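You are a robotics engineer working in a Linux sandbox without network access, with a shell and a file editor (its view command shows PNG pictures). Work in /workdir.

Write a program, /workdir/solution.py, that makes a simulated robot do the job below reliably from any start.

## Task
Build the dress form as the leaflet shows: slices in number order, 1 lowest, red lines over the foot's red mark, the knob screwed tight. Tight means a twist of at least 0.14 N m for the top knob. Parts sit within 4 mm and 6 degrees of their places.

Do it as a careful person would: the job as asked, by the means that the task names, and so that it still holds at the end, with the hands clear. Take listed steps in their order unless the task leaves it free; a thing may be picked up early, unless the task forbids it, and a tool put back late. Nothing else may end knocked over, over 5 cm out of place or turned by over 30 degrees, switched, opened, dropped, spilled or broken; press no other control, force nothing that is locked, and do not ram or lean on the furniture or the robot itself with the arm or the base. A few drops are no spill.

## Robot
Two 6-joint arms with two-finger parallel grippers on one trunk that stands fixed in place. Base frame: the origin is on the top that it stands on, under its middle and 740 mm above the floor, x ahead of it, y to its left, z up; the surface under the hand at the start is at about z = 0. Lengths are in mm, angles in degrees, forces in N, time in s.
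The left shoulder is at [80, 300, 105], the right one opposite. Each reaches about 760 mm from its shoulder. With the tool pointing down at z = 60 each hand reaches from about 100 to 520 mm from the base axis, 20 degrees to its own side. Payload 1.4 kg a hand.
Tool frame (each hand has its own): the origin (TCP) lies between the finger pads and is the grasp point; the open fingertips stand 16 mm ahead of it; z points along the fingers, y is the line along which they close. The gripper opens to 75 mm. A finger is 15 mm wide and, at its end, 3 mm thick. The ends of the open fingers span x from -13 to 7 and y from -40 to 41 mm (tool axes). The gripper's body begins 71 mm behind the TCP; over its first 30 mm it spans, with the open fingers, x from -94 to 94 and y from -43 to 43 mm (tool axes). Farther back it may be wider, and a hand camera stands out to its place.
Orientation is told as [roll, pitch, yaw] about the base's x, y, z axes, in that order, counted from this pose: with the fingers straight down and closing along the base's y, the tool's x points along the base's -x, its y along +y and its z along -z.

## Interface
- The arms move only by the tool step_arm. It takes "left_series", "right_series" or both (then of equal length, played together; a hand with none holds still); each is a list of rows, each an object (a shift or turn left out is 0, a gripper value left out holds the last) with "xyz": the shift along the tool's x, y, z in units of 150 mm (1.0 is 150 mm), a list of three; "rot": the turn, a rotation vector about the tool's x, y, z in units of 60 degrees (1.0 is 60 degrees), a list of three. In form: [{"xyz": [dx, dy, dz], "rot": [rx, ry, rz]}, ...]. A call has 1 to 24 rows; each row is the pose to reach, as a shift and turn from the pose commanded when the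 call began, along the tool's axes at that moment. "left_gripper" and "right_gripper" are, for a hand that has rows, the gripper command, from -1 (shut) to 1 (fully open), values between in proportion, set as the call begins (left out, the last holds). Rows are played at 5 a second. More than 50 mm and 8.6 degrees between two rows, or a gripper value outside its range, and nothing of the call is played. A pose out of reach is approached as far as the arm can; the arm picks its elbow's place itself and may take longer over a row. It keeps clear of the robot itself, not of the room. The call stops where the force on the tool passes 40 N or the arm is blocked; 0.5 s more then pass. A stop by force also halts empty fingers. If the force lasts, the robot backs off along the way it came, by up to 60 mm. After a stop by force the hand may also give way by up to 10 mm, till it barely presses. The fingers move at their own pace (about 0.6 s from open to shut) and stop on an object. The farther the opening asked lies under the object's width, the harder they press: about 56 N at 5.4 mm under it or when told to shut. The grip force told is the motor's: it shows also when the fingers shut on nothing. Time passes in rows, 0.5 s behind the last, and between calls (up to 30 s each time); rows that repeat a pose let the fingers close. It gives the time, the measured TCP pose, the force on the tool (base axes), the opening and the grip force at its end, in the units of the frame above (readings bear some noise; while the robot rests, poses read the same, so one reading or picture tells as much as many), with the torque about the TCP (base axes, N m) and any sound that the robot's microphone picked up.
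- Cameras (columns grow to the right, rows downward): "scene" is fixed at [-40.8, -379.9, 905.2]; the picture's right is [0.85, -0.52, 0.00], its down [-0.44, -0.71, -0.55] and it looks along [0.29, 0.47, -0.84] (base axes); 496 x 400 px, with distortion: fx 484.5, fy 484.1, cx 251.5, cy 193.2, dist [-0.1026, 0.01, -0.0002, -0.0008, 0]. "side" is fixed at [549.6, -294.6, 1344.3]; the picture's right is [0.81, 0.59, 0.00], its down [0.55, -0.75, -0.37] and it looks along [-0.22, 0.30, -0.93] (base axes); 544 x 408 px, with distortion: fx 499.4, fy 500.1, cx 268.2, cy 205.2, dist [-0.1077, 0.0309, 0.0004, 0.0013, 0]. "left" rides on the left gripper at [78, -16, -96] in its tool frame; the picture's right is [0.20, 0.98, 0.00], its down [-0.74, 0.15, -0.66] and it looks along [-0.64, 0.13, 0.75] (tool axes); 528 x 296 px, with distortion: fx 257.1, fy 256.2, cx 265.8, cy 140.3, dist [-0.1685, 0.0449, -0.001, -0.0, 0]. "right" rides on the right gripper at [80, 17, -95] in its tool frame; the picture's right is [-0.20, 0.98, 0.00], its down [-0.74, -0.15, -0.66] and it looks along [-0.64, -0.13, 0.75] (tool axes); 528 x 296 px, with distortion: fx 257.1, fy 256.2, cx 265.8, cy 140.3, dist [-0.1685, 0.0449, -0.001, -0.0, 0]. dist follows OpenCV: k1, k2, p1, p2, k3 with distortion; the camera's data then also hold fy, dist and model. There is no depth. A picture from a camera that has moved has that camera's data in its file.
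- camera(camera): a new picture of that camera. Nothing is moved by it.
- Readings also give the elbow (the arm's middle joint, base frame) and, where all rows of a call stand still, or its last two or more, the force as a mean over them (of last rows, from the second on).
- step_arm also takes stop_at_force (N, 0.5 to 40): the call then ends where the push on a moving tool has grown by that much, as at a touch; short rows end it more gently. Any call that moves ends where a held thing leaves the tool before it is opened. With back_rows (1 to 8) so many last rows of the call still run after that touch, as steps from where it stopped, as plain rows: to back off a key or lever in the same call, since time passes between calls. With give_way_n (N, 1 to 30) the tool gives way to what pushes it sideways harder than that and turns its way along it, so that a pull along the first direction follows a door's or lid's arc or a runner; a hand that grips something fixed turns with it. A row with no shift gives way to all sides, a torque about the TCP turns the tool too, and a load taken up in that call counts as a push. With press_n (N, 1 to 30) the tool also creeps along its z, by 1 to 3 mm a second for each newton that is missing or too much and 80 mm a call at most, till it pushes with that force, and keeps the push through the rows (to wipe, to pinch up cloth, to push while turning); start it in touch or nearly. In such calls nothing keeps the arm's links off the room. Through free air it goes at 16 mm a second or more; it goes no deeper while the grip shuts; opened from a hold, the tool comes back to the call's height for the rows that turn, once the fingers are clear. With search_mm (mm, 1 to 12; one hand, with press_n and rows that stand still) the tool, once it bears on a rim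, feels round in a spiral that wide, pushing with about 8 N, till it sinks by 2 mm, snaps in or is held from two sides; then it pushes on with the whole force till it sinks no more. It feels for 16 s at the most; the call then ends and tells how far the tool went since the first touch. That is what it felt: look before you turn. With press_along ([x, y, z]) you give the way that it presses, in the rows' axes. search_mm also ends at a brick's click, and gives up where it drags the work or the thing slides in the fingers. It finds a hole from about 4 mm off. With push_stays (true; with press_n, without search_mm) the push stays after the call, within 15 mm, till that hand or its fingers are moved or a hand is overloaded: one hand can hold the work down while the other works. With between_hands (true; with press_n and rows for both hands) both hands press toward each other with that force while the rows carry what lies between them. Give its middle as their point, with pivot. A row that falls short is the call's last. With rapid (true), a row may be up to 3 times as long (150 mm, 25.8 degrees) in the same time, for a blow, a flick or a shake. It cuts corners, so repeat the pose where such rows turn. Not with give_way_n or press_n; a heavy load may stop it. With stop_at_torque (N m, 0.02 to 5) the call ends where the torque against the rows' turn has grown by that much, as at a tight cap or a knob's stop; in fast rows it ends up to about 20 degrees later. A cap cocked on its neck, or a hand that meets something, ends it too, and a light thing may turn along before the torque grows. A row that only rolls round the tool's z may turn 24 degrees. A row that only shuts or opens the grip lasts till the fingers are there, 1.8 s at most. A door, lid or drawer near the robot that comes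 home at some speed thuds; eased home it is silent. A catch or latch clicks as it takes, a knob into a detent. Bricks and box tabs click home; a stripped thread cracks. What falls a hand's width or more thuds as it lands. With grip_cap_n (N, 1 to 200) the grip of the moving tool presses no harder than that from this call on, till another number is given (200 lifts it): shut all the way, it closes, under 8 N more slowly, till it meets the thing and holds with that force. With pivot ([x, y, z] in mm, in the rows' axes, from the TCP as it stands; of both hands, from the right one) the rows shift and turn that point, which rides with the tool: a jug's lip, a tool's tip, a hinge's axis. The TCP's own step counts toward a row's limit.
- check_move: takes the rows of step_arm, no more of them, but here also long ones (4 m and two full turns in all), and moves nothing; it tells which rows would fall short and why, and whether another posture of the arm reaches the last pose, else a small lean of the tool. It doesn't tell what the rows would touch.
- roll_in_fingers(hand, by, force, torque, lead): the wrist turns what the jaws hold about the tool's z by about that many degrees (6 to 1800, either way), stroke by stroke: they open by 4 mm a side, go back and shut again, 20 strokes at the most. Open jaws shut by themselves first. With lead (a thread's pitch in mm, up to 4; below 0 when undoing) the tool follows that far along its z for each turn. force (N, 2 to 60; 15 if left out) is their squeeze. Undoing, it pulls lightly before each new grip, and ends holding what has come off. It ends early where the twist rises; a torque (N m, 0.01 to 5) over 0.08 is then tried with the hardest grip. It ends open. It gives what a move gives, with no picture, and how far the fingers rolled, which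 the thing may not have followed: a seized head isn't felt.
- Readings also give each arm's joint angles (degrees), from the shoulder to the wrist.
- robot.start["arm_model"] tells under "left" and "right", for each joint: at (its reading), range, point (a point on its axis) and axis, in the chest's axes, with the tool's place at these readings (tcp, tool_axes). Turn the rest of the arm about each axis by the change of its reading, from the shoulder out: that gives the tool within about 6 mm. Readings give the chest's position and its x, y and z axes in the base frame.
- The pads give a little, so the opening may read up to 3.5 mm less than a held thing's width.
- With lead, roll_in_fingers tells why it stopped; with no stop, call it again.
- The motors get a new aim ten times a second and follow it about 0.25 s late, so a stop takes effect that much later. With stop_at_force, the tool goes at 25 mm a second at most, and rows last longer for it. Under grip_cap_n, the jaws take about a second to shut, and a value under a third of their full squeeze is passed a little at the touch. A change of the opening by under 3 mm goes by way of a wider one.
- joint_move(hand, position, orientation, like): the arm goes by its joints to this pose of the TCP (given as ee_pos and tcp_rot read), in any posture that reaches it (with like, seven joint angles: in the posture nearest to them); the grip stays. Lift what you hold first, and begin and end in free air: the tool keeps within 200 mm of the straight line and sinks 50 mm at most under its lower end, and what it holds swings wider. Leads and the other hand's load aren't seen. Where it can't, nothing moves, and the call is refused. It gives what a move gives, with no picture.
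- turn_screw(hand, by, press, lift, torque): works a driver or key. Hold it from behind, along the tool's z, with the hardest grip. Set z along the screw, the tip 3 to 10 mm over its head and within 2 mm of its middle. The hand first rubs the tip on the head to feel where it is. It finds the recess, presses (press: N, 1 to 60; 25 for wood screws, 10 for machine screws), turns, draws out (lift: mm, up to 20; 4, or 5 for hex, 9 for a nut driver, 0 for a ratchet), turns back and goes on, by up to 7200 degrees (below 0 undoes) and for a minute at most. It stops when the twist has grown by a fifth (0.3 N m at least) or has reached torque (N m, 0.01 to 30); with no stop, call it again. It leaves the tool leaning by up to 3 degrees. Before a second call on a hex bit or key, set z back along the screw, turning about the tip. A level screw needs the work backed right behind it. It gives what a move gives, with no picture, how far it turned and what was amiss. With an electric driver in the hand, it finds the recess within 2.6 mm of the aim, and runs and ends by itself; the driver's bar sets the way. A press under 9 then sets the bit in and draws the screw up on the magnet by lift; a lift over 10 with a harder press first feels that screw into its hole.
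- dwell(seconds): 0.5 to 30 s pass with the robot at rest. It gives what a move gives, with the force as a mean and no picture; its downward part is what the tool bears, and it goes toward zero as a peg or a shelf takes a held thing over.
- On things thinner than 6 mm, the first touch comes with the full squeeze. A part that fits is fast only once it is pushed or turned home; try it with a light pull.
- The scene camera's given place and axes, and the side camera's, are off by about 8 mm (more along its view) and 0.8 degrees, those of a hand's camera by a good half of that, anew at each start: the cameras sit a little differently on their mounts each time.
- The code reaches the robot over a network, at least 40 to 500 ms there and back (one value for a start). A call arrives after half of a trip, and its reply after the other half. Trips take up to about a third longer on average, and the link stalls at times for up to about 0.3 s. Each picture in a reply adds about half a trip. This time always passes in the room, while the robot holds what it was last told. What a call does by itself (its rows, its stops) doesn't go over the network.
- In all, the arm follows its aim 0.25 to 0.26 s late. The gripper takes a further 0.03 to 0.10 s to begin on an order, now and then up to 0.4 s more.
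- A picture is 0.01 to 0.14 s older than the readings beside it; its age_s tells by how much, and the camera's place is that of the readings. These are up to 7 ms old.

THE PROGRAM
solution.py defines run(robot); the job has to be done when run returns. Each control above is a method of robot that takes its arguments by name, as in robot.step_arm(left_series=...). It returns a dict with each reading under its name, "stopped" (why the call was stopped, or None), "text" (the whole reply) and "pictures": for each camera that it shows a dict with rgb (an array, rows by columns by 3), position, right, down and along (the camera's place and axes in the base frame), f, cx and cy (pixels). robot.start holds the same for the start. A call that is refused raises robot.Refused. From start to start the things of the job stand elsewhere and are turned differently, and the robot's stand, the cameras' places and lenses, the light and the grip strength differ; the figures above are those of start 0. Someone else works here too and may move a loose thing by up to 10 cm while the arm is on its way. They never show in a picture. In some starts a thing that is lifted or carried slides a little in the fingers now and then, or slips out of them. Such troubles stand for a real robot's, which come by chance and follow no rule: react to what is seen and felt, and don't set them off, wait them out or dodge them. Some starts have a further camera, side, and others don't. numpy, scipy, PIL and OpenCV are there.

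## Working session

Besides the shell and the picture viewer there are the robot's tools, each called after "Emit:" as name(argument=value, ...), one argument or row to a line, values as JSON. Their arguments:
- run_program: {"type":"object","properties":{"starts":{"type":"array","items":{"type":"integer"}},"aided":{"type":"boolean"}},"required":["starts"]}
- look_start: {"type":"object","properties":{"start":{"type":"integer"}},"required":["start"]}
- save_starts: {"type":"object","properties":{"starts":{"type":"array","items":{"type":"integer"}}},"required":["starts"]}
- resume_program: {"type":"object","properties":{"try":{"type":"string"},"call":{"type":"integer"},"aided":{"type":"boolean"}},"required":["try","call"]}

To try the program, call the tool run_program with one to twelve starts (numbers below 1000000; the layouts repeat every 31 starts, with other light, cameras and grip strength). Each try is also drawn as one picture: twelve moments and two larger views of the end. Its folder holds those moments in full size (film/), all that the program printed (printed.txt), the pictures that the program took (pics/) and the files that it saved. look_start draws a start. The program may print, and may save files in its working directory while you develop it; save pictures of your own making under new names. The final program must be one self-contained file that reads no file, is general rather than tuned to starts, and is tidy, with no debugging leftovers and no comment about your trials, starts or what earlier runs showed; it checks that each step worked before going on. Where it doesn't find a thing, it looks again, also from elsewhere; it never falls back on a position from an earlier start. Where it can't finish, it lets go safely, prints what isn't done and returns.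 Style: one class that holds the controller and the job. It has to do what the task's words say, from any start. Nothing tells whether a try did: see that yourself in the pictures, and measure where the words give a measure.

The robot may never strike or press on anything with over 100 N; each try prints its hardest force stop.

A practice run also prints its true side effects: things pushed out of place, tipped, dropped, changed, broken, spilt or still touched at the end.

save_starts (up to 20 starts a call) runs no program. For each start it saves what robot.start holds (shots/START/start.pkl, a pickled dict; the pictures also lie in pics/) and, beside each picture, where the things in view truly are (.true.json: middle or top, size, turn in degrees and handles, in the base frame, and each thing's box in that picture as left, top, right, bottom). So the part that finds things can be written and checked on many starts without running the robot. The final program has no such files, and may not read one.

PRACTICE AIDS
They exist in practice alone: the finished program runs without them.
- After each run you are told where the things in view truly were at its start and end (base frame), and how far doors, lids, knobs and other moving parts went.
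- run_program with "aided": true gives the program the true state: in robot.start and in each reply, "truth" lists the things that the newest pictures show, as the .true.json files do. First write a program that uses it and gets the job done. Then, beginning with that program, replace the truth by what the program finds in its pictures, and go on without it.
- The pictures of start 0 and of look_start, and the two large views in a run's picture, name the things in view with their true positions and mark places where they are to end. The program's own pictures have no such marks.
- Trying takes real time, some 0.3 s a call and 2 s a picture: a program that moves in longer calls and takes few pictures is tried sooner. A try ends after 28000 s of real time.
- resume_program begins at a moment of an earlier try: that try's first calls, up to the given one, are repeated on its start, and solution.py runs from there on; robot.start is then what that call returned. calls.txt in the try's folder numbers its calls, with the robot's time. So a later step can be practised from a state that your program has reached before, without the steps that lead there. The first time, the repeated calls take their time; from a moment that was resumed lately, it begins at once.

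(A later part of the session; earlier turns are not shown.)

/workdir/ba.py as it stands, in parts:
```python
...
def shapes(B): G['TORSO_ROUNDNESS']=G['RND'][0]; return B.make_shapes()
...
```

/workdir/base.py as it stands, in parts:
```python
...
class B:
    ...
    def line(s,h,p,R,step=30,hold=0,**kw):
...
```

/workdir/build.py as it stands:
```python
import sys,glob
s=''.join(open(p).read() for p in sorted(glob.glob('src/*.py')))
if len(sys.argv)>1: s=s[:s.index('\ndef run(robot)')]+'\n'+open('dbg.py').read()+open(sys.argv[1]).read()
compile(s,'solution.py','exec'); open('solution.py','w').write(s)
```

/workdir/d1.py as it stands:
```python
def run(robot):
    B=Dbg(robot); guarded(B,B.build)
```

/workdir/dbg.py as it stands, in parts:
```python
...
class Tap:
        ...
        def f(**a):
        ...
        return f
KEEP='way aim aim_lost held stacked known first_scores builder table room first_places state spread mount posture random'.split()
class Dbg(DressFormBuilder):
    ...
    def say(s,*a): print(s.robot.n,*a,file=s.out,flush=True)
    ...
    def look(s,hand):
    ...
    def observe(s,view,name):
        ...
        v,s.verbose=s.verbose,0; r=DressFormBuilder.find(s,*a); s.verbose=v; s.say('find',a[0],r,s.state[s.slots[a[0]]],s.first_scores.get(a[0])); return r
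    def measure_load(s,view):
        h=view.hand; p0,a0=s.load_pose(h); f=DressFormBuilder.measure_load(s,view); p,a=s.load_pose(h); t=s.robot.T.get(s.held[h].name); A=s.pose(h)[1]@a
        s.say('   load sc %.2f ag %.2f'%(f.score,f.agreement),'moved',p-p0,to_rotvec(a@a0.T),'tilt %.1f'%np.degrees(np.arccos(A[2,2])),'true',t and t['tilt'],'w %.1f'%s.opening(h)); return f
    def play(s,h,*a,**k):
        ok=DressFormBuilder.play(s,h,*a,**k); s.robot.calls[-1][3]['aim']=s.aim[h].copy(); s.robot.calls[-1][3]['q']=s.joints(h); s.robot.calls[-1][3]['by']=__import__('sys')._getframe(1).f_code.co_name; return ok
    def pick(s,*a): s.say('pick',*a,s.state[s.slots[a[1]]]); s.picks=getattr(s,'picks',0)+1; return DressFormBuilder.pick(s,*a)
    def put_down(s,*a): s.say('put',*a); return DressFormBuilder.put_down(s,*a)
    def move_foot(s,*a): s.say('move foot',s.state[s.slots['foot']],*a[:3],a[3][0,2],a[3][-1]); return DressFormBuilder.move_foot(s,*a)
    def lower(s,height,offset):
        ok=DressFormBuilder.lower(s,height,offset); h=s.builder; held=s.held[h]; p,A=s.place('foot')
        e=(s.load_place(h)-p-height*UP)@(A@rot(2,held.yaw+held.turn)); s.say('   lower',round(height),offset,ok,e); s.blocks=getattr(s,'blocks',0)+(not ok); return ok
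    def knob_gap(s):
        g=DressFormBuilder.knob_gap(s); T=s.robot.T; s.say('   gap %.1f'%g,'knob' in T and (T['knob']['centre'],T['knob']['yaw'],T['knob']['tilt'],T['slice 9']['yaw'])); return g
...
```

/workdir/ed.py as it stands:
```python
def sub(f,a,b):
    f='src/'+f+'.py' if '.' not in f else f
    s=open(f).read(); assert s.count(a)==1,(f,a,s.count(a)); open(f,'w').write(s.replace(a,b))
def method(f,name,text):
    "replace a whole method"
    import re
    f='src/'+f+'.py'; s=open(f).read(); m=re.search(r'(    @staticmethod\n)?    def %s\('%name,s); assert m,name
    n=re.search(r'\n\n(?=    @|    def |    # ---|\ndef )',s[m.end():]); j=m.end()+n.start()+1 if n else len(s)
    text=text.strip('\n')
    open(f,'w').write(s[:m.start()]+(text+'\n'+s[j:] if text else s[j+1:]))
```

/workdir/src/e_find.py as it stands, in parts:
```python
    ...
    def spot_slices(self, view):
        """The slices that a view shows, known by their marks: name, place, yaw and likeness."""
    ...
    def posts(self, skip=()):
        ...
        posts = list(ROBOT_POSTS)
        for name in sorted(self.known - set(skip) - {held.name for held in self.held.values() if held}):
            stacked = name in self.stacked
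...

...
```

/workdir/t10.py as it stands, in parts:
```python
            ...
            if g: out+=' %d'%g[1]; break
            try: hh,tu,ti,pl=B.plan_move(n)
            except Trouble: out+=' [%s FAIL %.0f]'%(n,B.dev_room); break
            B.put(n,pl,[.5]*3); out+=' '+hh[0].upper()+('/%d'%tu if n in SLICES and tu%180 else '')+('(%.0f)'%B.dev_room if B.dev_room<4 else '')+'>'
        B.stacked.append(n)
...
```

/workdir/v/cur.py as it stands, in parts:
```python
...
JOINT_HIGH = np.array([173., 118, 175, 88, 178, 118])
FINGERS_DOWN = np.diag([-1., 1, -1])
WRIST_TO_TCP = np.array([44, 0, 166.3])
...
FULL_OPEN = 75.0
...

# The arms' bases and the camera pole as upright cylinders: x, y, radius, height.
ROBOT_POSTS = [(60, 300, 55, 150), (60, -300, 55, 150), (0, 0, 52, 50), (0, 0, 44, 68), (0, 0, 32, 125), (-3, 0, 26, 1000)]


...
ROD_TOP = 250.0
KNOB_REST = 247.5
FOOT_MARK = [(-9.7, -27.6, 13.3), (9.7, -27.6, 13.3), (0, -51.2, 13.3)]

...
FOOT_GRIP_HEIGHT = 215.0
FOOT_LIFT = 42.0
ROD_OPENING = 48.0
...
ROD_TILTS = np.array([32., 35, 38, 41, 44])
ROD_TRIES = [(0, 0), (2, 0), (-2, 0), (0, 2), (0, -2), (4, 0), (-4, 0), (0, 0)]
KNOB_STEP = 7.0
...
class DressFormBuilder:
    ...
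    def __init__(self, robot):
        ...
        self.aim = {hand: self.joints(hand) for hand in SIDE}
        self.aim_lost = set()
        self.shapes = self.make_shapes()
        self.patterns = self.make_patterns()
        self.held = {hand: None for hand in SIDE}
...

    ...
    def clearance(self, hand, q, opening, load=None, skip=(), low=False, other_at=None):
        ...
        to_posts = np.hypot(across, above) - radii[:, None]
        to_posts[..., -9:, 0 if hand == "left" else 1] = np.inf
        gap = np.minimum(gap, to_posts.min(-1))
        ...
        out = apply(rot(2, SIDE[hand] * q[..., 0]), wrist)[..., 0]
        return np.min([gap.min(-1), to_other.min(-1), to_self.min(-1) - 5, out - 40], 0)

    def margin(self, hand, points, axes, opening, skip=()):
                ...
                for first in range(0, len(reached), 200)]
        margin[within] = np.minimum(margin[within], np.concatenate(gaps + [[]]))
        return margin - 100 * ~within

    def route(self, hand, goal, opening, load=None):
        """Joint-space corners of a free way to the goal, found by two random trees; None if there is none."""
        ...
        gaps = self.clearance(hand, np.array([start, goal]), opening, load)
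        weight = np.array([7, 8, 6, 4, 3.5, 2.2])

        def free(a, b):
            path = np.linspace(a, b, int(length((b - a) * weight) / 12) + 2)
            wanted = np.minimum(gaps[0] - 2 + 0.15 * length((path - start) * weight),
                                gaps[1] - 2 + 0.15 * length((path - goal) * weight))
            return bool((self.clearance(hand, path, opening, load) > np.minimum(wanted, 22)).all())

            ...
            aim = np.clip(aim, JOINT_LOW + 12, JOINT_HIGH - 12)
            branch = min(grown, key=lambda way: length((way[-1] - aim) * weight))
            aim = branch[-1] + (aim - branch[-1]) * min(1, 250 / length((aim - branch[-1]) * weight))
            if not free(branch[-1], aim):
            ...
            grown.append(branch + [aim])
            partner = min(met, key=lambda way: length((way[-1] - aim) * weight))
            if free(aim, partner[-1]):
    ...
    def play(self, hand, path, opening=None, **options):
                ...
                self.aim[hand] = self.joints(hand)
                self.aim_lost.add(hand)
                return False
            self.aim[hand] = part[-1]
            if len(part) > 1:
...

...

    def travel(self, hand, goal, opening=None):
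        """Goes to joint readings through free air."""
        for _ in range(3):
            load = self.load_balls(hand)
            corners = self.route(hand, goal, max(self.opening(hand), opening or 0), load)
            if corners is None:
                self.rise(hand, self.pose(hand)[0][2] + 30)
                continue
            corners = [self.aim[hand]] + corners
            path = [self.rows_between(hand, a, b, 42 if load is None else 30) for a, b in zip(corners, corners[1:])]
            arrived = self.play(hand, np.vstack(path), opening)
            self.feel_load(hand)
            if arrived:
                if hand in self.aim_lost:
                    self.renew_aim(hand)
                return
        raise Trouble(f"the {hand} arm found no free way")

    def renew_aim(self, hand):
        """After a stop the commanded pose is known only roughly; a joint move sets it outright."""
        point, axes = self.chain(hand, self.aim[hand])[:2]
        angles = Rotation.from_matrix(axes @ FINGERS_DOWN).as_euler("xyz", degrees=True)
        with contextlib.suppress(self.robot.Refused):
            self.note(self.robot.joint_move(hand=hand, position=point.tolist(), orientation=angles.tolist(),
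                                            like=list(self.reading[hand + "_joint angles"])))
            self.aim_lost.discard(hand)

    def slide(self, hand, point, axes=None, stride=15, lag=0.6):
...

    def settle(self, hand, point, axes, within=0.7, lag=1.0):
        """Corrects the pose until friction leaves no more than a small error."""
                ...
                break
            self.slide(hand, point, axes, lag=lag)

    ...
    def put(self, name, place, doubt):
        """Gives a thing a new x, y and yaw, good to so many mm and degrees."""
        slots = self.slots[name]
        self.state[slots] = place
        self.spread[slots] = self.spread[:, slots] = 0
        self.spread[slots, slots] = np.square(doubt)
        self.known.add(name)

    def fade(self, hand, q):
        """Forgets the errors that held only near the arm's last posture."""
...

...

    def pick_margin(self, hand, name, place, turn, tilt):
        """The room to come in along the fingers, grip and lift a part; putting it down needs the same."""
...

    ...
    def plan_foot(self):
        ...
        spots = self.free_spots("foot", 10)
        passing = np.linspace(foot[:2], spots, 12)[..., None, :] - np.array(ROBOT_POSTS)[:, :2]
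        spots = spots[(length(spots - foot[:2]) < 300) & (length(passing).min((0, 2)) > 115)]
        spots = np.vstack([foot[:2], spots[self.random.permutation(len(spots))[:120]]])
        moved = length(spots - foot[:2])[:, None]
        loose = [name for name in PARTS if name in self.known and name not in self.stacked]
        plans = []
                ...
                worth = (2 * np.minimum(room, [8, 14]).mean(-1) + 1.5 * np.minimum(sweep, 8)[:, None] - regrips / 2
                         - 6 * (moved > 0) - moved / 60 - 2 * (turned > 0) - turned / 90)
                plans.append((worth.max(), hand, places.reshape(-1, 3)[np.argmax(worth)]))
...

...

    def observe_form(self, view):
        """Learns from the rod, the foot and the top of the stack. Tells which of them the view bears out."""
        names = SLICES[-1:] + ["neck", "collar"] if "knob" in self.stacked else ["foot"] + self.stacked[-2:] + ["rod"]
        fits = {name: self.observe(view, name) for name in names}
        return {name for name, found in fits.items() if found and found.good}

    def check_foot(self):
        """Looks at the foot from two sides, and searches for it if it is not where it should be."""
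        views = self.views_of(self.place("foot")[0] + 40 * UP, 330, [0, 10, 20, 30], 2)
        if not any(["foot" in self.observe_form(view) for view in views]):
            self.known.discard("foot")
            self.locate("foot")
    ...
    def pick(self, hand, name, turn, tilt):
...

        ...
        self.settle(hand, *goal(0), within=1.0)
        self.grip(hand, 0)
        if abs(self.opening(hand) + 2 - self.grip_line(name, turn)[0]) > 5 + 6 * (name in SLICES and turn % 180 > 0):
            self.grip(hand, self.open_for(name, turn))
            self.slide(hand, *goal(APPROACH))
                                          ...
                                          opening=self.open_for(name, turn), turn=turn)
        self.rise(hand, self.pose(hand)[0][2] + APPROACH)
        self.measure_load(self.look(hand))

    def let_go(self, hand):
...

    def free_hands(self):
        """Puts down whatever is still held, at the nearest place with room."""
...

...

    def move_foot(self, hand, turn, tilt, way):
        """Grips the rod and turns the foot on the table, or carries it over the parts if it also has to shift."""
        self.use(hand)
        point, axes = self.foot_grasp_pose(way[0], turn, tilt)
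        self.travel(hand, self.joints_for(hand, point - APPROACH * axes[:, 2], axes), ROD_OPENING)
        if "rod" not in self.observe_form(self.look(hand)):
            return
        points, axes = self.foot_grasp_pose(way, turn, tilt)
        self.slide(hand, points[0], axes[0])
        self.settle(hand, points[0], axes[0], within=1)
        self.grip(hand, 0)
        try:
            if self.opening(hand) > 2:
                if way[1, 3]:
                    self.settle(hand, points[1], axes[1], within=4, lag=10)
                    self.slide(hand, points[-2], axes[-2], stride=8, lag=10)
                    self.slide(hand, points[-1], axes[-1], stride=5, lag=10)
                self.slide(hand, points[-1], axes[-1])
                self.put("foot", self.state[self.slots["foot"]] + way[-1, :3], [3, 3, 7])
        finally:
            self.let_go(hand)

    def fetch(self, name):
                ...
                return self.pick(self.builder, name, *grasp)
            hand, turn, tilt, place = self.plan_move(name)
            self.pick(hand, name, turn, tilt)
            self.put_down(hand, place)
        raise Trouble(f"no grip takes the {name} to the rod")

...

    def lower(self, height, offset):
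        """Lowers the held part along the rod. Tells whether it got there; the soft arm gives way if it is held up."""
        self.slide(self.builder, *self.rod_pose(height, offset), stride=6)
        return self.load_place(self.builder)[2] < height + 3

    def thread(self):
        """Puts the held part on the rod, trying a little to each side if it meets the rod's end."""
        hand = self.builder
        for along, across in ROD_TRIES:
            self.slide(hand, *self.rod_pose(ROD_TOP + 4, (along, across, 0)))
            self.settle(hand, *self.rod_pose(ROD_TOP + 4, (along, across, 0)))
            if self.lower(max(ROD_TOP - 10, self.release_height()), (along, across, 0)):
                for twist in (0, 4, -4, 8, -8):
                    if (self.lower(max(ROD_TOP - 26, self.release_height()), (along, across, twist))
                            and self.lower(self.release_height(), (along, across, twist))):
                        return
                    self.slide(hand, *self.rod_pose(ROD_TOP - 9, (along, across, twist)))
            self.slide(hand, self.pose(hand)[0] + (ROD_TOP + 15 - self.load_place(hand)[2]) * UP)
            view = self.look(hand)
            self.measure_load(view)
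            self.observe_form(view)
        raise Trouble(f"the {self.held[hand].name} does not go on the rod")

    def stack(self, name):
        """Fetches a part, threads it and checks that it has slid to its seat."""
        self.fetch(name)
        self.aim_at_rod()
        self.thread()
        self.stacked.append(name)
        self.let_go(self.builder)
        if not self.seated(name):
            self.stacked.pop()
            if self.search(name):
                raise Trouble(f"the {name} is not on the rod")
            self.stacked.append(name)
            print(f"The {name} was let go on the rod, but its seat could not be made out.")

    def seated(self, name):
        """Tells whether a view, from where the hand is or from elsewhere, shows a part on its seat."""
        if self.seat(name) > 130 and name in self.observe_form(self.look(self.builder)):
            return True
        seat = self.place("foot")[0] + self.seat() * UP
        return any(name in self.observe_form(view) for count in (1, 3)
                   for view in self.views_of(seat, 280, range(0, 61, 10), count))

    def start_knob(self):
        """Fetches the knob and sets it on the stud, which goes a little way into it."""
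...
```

```bash
cd /workdir; cp -r src v/src_020; python3 - <<'E'
from ed import *
sub('a_head','''# The arms' bases and the camera pole as upright cylinders: x, y, radius, height.
ROBOT_POSTS = [(60, 300, 55, 150), (60, -300, 55, 150), (0, 0, 52, 50), (0, 0, 44, 68), (0, 0, 32, 125), (-3, 0, 26, 1000)]
''','''# The arms' bases with their plates, and the camera pole, as upright cylinders: x, y, radius, height.
BASE_POSTS = [(60, y + shift, radius, height) for y in (300, -300)
              for shift, radius, height in ((0, 67, 118), (-68, 55, 48), (68, 55, 48))]
ROBOT_POSTS = BASE_POSTS + [(0, 0, 52, 50), (0, 0, 44, 68), (0, 0, 32, 125), (-3, 0, 26, 1000)]
''')
sub('a_head','FINGERS_DOWN = np.diag','JOINT_LEVERS = np.array([7, 8, 6, 4, 3.5, 2.2])     # rough mm of motion a degree\nMOST_ASTRAY = 56.0                                  # a tool farther than this from its command counts as blocked\nFINGERS_DOWN = np.diag')
sub('ab_parts','FOOT_LIFT = 42.0','FOOT_LIFT = 25.0')
sub('b_shapes','        self.aim_lost = set()\n','        self.aim_lost = set()\n        self.snags = {hand: [] for hand in SIDE}\n')
sub('c_arm','to_posts[..., -9:, 0 if hand == "left" else 1] = np.inf','to_posts[..., -9:, :len(BASE_POSTS)] = np.inf')
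sub('c_arm','''        return np.min([gap.min(-1), to_other.min(-1), to_self.min(-1) - 5, out - 40], 0)
''','''        return np.min([gap.min(-1), to_other.min(-1), to_self.min(-1) - 5, out - 40, self.slack(hand, q)], 0)

    def slack(self, hand, q):
        """How much farther the tool may be from its command before the robot takes the arm for blocked."""
        return MOST_ASTRAY - length(self.true_chain(hand, q)[0] - self.chain(hand, q)[0])
''')
sub('c_arm','''        margin[within] = np.minimum(margin[within], np.concatenate(gaps + [[]]))
''','''        margin[within] = np.minimum(margin[within], np.concatenate(gaps + [[]]))
        for snag in self.snags[hand]:
            margin = np.minimum(margin, length((q - snag) * JOINT_LEVERS).min(-1) / 5 - 5)
''')
sub('c_arm','''        weight = np.array([7, 8, 6, 4, 3.5, 2.2])

        def free(a, b):
            path = np.linspace(a, b, int(length((b - a) * weight) / 12) + 2)
            wanted = np.minimum(gaps[0] - 2 + 0.15 * length((path - start) * weight),
                                gaps[1] - 2 + 0.15 * length((path - goal) * weight))
''','''
        def apart(a, b):
            return length((b - a) * JOINT_LEVERS)

        def free(a, b):
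            path = np.linspace(a, b, int(apart(a, b) / 12) + 2)
            wanted = np.minimum(gaps[0] + 0.15 * apart(path, start), gaps[1] + 0.15 * apart(path, goal)) - 2
''')
sub('c_arm','branch = min(grown, key=lambda way: length((way[-1] - aim) * weight))','branch = min(grown, key=lambda way: apart(way[-1], aim))')
sub('c_arm','min(1, 250 / length((aim - branch[-1]) * weight))','min(1, 250 / apart(branch[-1], aim))')
sub('c_arm','partner = min(met, key=lambda way: length((way[-1] - aim) * weight))','partner = min(met, key=lambda way: apart(way[-1], aim))')
sub('c_arm','''                self.aim_lost.add(hand)
''','''                self.aim_lost.add(hand)
                self.snags[hand].append(self.aim[hand])
''')
method('c_arm','travel','''
    def travel(self, hand, goal, opening=None):
        """Goes to joint readings through free air."""
        for _ in range(3):
            load = self.load_balls(hand)
            corners = self.route(hand, goal, max(self.opening(hand), opening or 0), load)
            if corners and self.follow(hand, corners, 42 if load is None else 30, opening):
                if hand in self.aim_lost:
                    self.renew_aim(hand)
                return
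            self.rise(hand, self.pose(hand)[0][2] + 30)
        raise Trouble(f"the {hand} arm found no free way")

    def follow(self, hand, corners, stride, opening=None):
        """Commands straight lines between joint readings, however far the arm trails. Tells whether it got through."""
        corners = [self.aim[hand], *corners]
        arrived = self.play(hand, np.vstack([self.rows_between(hand, a, b, stride)
                                             for a, b in zip(corners, corners[1:])]), opening)
        self.feel_load(hand)
        return arrived

    def trace(self, hand, points, axes, stride):
        """Commands the same motion as that through these poses, from where the tool was last sent."""
        path = self.joints_for(hand, points, axes)
        if not self.follow(hand, path[1:] + self.aim[hand] - path[0], stride):
            raise Trouble(f"the {hand} arm was stopped")
''')
method('c_arm','slide','''
    def slide(self, hand, point, axes=None, stride=15, lag=4):
        """Moves the tool along a straight line, the command leading it by its present lag, up to so many mm."""
        here, here_axes = self.pose(hand)
        turn = np.zeros(3) if axes is None else to_rotvec(here_axes.T @ axes)
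        count = int(max(length(point - here) / stride, length(turn) / 5)) + 1
        parts = np.arange(count + 1)[:, None] / count
        path = self.joints_for(hand, here + parts * (point - here), here_axes @ from_rotvec(parts * turn))
        path += self.joints(hand) - path[0]
        if self.joint_room(hand, path[1:]).min() < -1.5:
            raise Trouble(f"a pose is out of the {hand} arm's reach")
        (sent, read), (sent_axes, read_axes) = self.chain(hand, np.array([self.aim[hand], path[0]]))[:2]
        trailing = length(np.r_[sent - read, 1.5 * to_rotvec(sent_axes @ read_axes.T), 0.01])
        way = np.clip(self.way[hand] + (path[-1] - path[max(count - 3, 0)]) / 0.3, -1, 1)
        lead = (self.aim[hand] - path[0]) * min(1, lag / trailing) + 0.12 * (way - self.way[hand])
        if not self.follow(hand, np.vstack([path[1:], path[-1]]) + lead, 40):
            raise Trouble(f"the {hand} arm was stopped")
''')
sub('c_arm','def settle(self, hand, point, axes, within=0.7, lag=1.0):','def settle(self, hand, point, axes, within=0.7):')
sub('c_arm','self.slide(hand, point, axes, lag=lag)','self.slide(hand, point, axes, lag=7)')
sub('d_see','''    def fade(self''','''    def unsettle(self, name, doubt):
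        """Allows for a thing having shifted and turned by about so many mm and degrees."""
        self.spread[self.slots[name], self.slots[name]] += np.square(doubt)

    def fade(self''')
# planning
method('f_plan','pick_margin','''
    def table_margin(self, hand, name, point, axes, opening):
        """The room to come in along the fingers, grip and lift a part; putting it down needs the same."""
        back = -APPROACH * axes[..., 2]
        points = np.stack([point, point + back / 3, point + back, point + APPROACH * UP], -2)
        return self.margin(hand, points, axes[..., None, :, :], opening, [name])

    def pick_margin(self, hand, name, place, turn, tilt):
        return self.table_margin(hand, name, *self.grasp_pose(name, place, turn, tilt), self.open_for(name, turn))
''')
method('f_plan','plan_move','''
    def waiting_places(self, name):
        """Free places for a part, and what each is worth for taking it on to the rod; the best come first."""
        spots = self.free_spots(name, 12)
        if not len(spots):
            raise Trouble(f"there is no room on the table for the {name}")
        places = np.c_[spots[self.random.integers(len(spots), size=500)], self.random.uniform(0, 360, 500)]
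        onward = self.rod_grasps(self.builder, name, places, self.state[self.slots["foot"]], 90).max((1, 2))
        order = np.argsort(-onward)
        worth = np.clip(onward, -15, 10) - 8 * (onward < 4) - length((places - self.state[self.slots[name]])[:, :2]) / 100
        return places[order], worth[order]

    def plan_move(self, name, places, worths):
        """A hand, turn and tilt to take a part up with, so that it can be laid at one of these places."""
        place, count = self.state[self.slots[name]], max(60, (worths > -4).sum())
        grips, plans = [], []
        for hand, turn in itertools.product(self.fit_hands(), range(0, 360, 15)):
            if self.grip_line(name, turn)[0] < FULL_OPEN - 8:
                skew = abs(self.skew(name, turn))
                margins = np.minimum(self.pick_margin(hand, name, place, turn, TABLE_TILTS), 10)
                ease = margins - 4 * (skew > 0) - skew / 30 - np.abs(TABLE_TILTS - 15) / 20
                grips += [(ease[k], margins[k], hand, turn, TABLE_TILTS[k]) for k in np.argsort(-ease)[:3]]
        for ease, margin, hand, turn, tilt in sorted(grips, reverse=True)[:12]:
            room = np.minimum(self.pick_margin(hand, name, places[:count], turn, tilt), margin)
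            worth = worths[:count] + ease - margin + room - 20 * (room < min(margin, 2)) - 20 * (room < 2)
            plans.append((worth.max(), room[np.argmax(worth)], hand, turn, tilt))
        _, room, *plan = max(plans, key=lambda plan: plan[0])
        if room < -16:
            raise Trouble(f"no hand can get at the {name}")
        return plan

    @staticmethod
    def skew(name, turn):
        """How far a grip is from the one across a slice's depth."""
        return wrap(2 * turn) / 2 * (name in SLICES)
''')
sub('f_plan','''        passing = np.linspace(foot[:2], spots, 12)[..., None, :] - np.array(ROBOT_POSTS)[:, :2]
        spots = spots[(length(spots - foot[:2]) < 300) & (length(passing).min((0, 2)) > 115)]
        spots = np.vstack([foot[:2], spots[self.random.permutation(len(spots))[:120]]])
        moved = length(spots - foot[:2])[:, None]
''','''        posts = self.posts(["foot"])
        gaps = length(np.linspace(foot[:2], spots, 12)[..., None, :] - posts[:, :2]) - posts[:, 2] - self.shapes["foot"].radius
        scrapes = np.maximum(np.minimum(gaps[0], 4) - gaps, 0).max((0, 2))
        chosen = np.argsort(scrapes + length(spots - foot[:2]) / 20 + self.random.uniform(0, 20, len(spots)))[:120]
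        spots, scrapes = np.vstack([foot[:2], spots[chosen]]), np.r_[0, scrapes[chosen]][:, None]
        moved = length(spots - foot[:2])[:, None]
''')
sub('f_plan','- 6 * (moved > 0) - moved / 60 - 2','- 6 * (moved > 0) - moved / 60 - scrapes - 2')
# job
method('g_job','observe_form','''
    def observe_form(self, view):
        """Learns from the rod, the foot and the top of the stack. Tells which of them the view bears out."""
        names = SLICES[-1:] + ["neck", "collar"] if "knob" in self.stacked else ["foot"] + self.stacked[-2:] + ["rod"]
        for retry in (True, False):
            fits = {name: self.observe(view, name) for name in names}
            seen = {name for name, found in fits.items() if found and found.good}
            if seen or not retry or not any(fits.values()):
                return seen
            self.unsettle("foot", 3)
''')
method('g_job','measure_load','''
    def measure_load(self, view, spins=()):
        """Finds in a view how the part sits in the fingers; it may have slid, spun, or swung about the closing line."""
        held, turn = self.held[view.hand], self.camera_mount(view.hand)[1]
        frame = np.kron(np.eye(2), turn)
        pivot, best = self.relative(view, "tool")[0], None
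        trials = [(0, 0, 1), *((0, spin, 3) for spin in spins), *((swing, 0, 3) for swing in (0, -12, 12, -25, 25))]
        for swing, spin, doubt in trials:
            tip = from_rotvec(swing * turn[1])
            spread = frame.T @ np.diag(np.square(doubt * np.array([1.5, 1.5, 1.5, 1.5, 2, 2]))) @ frame
            found = self.fit(view, self.shapes[held.name], pivot + tip @ (held.point - pivot),
                             tip @ held.axes @ rot(2, spin), spread, view.finger_depth)
            if found and (best is None or found.score * found.agreement > 1.1 * best.score * best.agreement):
                best = found
            if best and best.score * best.agreement > 0.85 * held.clarity:
                break
        if best is None or best.score * best.agreement < 0.15:
            raise Trouble(f"the {held.name} can't be made out in the fingers")
        held.point, held.axes, held.clarity = best.point, best.axes, best.score * best.agreement
        view.hand_depth = self.draw(view, view.finger_depth.copy(), self.shapes[held.name], held.point, held.axes)
        return best
''')
sub('g_job','''        slots = self.slots[name]
        self.spread[slots, slots] += np.square([1, 1, 1.5])
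        found = self.observe(view, name)
        there = [seen for seen in self.spot_slices(view) if length(seen.place[:2] - self.state[slots][:2]) < 15]
''','''        self.unsettle(name, [1, 1, 1.5])
        found = self.observe(view, name)
        there = [seen for seen in self.spot_slices(view) if length(seen.place[:2] - self.place(name)[0][:2]) < 15]
''')
sub('g_job','''        self.grip(hand, 0)
        if abs(self.opening(hand) + 2 - self.grip_line(name, turn)[0]) > 5 + 6 * (name in SLICES and turn % 180 > 0):
''','''        skew = self.skew(name, turn)
        self.grip(hand, 0, 20 if skew else 200)
        # A slice that is gripped askew may spin toward its narrowest width.
        spins = np.linspace(0, skew, int(abs(skew) / 10) + 1)
        spins = spins[np.abs(self.opening(hand) + 2 - self.grip_line(name, turn - spins)[0]) < 5 + 3 * (skew != 0)]
        if not len(spins):
''')
sub('g_job','''        self.rise(hand, self.pose(hand)[0][2] + APPROACH)
        self.measure_load(self.look(hand))
''','''        self.rise(hand, self.pose(hand)[0][2] + APPROACH)
        self.measure_load(self.look(hand), spins)
''')
method('g_job','free_hands','''
    def lay_aside(self, hand, places, worths):
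        """Puts the held part down at the best of these places that the hand has room for, as it holds the part."""
        held = self.held[hand]
        points, axes = self.carry_pose(hand, places * [1, 1, 0], rot(2, places[:, 2]))
        room = self.table_margin(hand, held.name, points, axes, held.opening)
        self.put_down(hand, places[np.argmax(worths + np.minimum(room, 10) - 40 * (room < 2))])

    def free_hands(self):
        for hand, held in self.held.items():
            if held:
                self.lay_aside(hand, *self.waiting_places(held.name))
''')
method('g_job','move_foot','''
    def move_foot(self, hand, turn, tilt, way):
        """Grips the rod and turns the foot on the table, taking most of its weight if it also has to shift."""
        self.use(hand)
        point, axes = self.foot_grasp_pose(way[0], turn, tilt)
        self.travel(hand, self.joints_for(hand, point - APPROACH * axes[:, 2], axes), ROD_OPENING)
        if "rod" not in self.observe_form(self.look(hand)):
            return
        slack = self.slack(hand, self.joints_for(hand, *self.foot_grasp_pose(way, turn, tilt))).min()
        points, axes = self.foot_grasp_pose(np.minimum(way, [np.inf] * 3 + [max(slack - 5, 0)]), turn, tilt)
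        self.slide(hand, points[0], axes[0])
        self.settle(hand, points[0], axes[0], within=1)
        self.grip(hand, 0)
        try:
            if self.opening(hand) > 2:
                self.trace(hand, points, axes, 6)
        finally:
            point, end_axes = self.pose(hand)
            self.put("foot", self.state[self.slots["foot"]] + way[0, :3]
                     + np.r_[(point - points[0])[:2], to_rotvec(end_axes @ axes[0].T)[2]], [5, 5, 7])
            self.let_go(hand)
''')
sub('g_job','''            hand, turn, tilt, place = self.plan_move(name)
            self.pick(hand, name, turn, tilt)
            self.put_down(hand, place)
''','''            places, worths = self.waiting_places(name)
            hand, turn, tilt = self.plan_move(name, places, worths)
            self.pick(hand, name, turn, tilt)
            self.lay_aside(hand, places, worths)
''')
method('g_job','lower','''
    def lower(self, height, offset):
        """Lowers the held part along the rod. Tells whether it got there; the soft arm gives way if it is held up."""
        self.slide(self.builder, *self.rod_pose(height, offset), stride=6)
        return self.load_place(self.builder)[2] < height + 5

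    def hover(self, height, offset):
        self.slide(self.builder, *self.rod_pose(height, offset))
        self.settle(self.builder, *self.rod_pose(height, offset))

    def wiggle(self, height, radius, rounds):
        """Keeps bearing on the held part and leads it round a narrowing spiral, with a little twist."""
        shares = np.linspace(1, 0, 10 * rounds)
        offsets = [(0, 0, 0)] + [share * rot(2, 360 * rounds * share)[[0, 1, 1], 0] * [radius, radius, 6] for share in shares]
        self.trace(self.builder, *map(np.array, zip(*(self.rod_pose(height, offset) for offset in offsets))), 4)
        self.unsettle("foot", 1)

    def lift_off(self):
        """Lifts the held part clear of the rod's end and looks at both again."""
        hand = self.builder
        self.slide(hand, self.pose(hand)[0] + (ROD_TOP + 15 - self.load_place(hand)[2]) * UP, lag=0)
        self.unsettle("foot", 1.5)
        view = self.look(hand)
        self.measure_load(view)
        self.observe_form(view)
''')
method('g_job','thread','''
    def thread(self):
        """Puts the held part on the rod, trying a little to each side if it meets the rod's end."""
        hand, release = self.builder, self.release_height()
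        over_stud, on_shaft = max(ROD_TOP - 12, release), max(ROD_TOP - 27, release - 1.5)
        for offset in ROD_TRIES:
            self.hover(ROD_TOP + 4, offset)
            if self.lower(over_stud, offset):
                if not self.lower(on_shaft, offset):
                    self.wiggle(on_shaft, 5, 2)
                if self.load_place(hand)[2] < on_shaft + 5:
                    return self.lower(release, offset)
            self.lift_off()
        raise Trouble(f"the {self.held[hand].name} does not go on the rod")
''')
method('g_job','stack','''
    def stack(self, name):
        """Fetches a part, threads it and checks that it has slid to its seat."""
        self.fetch(name)
        self.aim_at_rod()
        try:
            self.thread()
        except Trouble:
            if self.held[self.builder] and self.load_place(self.builder)[2] > ROD_TOP - 5:
                raise
        self.stacked.append(name)
        self.known.add(name)
        self.unsettle("foot", 0.7)
        self.let_go(self.builder)
        if not self.seated(name):
            self.stacked.pop()
            if self.search(name):
                raise Trouble(f"the {name} is not on the rod")
            self.stacked.append(name)
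            self.known.add(name)
            print(f"The {name} was let go on the rod, but its seat could not be made out.")
''')
method('g_job','start_knob','''
    def held_gap(self):
        """Looks how far the held part's base is above the collar."""
        view = self.look(self.builder)
        point = self.measure_load(view).point
        self.observe_form(view)
        collar, axes, _ = self.relative(view, "collar")
        found = self.observe(view, "collar")
        return (point - (found.point if found and found.good else collar)) @ axes[:, 2] - self.shapes["collar"].height

    def start_knob(self):
        """Fetches the knob and feels for the stud's tip, which lets it sink a little once it is in the hole."""
        hand, wanted = self.builder, KNOB_STARTED
        self.fetch("knob")
        self.aim_at_rod()
        for offset in ROD_TRIES:
            self.hover(ROD_TOP + 3, offset)
            self.lower(ROD_TOP - 6, offset)
            for radius in (3, 5, None):
                gap = self.held_gap()
                if gap < wanted:
                    self.slide(hand, self.pose(hand)[0], lag=1.5)
                    self.stacked.append("knob")
                    return self.let_go(hand)
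                wanted = np.clip(gap - 2, wanted, KNOB_STARTED + 0.7)
                if radius:
                    self.wiggle(ROD_TOP, radius, radius - 1)
            self.lift_off()
        raise Trouble("the knob does not go on the stud")
''')
sub('ab_parts','KNOB_REST = 247.5\n','')
sub('ab_parts','ROD_TRIES = [(0, 0), (2, 0), (-2, 0), (0, 2), (0, -2), (4, 0), (-4, 0), (0, 0)]','ROD_TRIES = [(0, 0, 0), (0, 0, 0), (-2, 0, 0), (2, 0, 0), (0, 2, 0), (0, -2, 0), (-4, 0, 0), (4, 0, 0)]\nKNOB_STARTED = 8.5   # gap to the collar under which the stud is in the knob\'s hole')
sub('dbg.py',"KEEP='way aim","KEEP='snags way aim")
sub('dbg.py',"def measure_load(s,view):","def measure_load(s,view,*x):"); sub('dbg.py',"DressFormBuilder.measure_load(s,view)","DressFormBuilder.measure_load(s,view,*x)")
sub('dbg.py',"    def knob_gap(s):","""    def held_gap(s):
        g=DressFormBuilder.held_gap(s); T=s.robot.T; s.say('   heldgap %.1f z %.1f'%(g,s.load_place(s.builder)[2]),'knob' in T and 'collar' in T and np.array(T['knob']['centre'])-T['collar']['centre']); return g
    def wiggle(s,*a):
        DressFormBuilder.wiggle(s,*a); s.say('   wiggle',a,'z %.1f'%s.load_place(s.builder)[2])
    def settle(s,h,p,a,**k):
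        n=s.robot.n; DressFormBuilder.settle(s,h,p,a,**k); s.say('   settle',s.robot.n-n,'%.1f'%length(s.pose(h)[0]-p))
    def knob_gap(s):""")
sub('dbg.py',"s.blocks=getattr(s,'blocks',0)+(not ok)","s.blocks=getattr(s,'blocks',0)+(not ok and held.name!='knob')")
sub('dbg.py',"__import__('sys')._getframe(1).f_code.co_name","(lambda f:(f.f_back if f.f_code.co_name=='follow' else f).f_code.co_name)(__import__('sys')._getframe(1))")
sub('t10.py',"""            try: hh,tu,ti,pl=B.plan_move(n)
            except Trouble: out+=' [%s FAIL %.0f]'%(n,B.dev_room); break
""","""            PL,W=B.waiting_places(n)
            try: hh,tu,ti=B.plan_move(n,PL,W)
            except Trouble: out+=' [%s FAIL]'%n; break
            room=B.pick_margin(hh,n,PL,tu,ti); k=np.argmax(W+np.minimum(room,10)-40*(room<2)); pl=PL[k]; B.dev_room=min(room[k],B.pick_margin(hh,n,B.state[B.slots[n]],tu,ti))
""")
E
python3 build.py d1.py; time (python3 t10.py 10 12 5 > v/f0.txt & python3 t10.py 6 24 23 > v/f1.txt; wait); cat v/f0.txt v/f1.txt
```

```text
10 l r 259 moved 0 turned -64  [l 0 -30] [l 0 -34s] arc 13 35 32 32 35 35 35 L/330(-1)> 35 L> 35 R> 35 L/210> 35 L> 35 32 32 32 33s
12 l r 257 moved 100 turned -60  [r 100 -60] arc 13 35 32 L> 35 L/165> 35 L> 35 L> 35 35 R> 35 35 35 35 32 32 32 30s
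5 l r 207 moved 57 turned 0  [r 57 0] arc 11 38 35 R> 38 L> 38 L> 38 L> 38 R> 38 L> 38 38 L> 38 38 35 R> 35 41 36s
6 r r 390 moved 86 turned 0  [r 86 0] arc 13 L> 41 32 35 L> 35 35 L> 41 35 R> 35 L> 35 L> 35 38 35 32 35 27s
24 l r 257 moved 73 turned 0  [l 73 0] arc 13 35 32 32 32 L> 32 L> 32 R> 32 R> 32 R> 32 L> 32 L> 32 32 32 32 37s
23 l r 392 moved 69 turned -93  [l 69 -70] [l 0 -23] arc 13 35 L> 35 35 L> 35 35 32 35 R> 35 L> 35 L> 35 35 35 35 38 31s
real	1m45.679s
user	3m15.142s
sys	0m5.681s
```

```bash
cd /workdir; python3 - <<'E'
from ed import *
method('g_job','stack','''
    def stack(self, name):
        """Fetches a part, threads it and checks that it has slid to its seat. A lost one may have fallen there."""
        loose = name in self.known or self.search(name)
        if loose:
            self.fetch(name)
            self.aim_at_rod()
            try:
                self.thread()
            except Trouble:
                if self.held[self.builder] and self.load_place(self.builder)[2] > ROD_TOP - 5:
                    raise
            self.unsettle("foot", 0.7)
            self.let_go(self.builder)
        self.stacked.append(name)
        if not self.seated(name):
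            self.stacked.pop()
            if not loose or self.search(name):
                raise Trouble(f"the {name} is not on the rod")
            self.stacked.append(name)
            print(f"The {name} was let go on the rod, but its seat could not be made out.")
''')
sub('e_find','for name in sorted(self.known - set(skip) - {held','for name in sorted(self.known.union(self.stacked) - set(skip) - {held')
E
grep -n "def let_go" -A8 src/g_job.py; python3 build.py d1.py
```

```text
172:    def let_go(self, hand):
173-        """Opens the fingers and draws back along them."""
174-        held, self.held[hand] = self.held[hand], None
175-        self.grip(hand, held.opening if held else ROD_OPENING)
176-        self.back_off(hand)
177-
178-    def back_off(self, hand):
179-        point, axes = self.pose(hand)
180-        ways = np.linspace(point - APPROACH * axes[:, 2], point, 12, endpoint=False)
```

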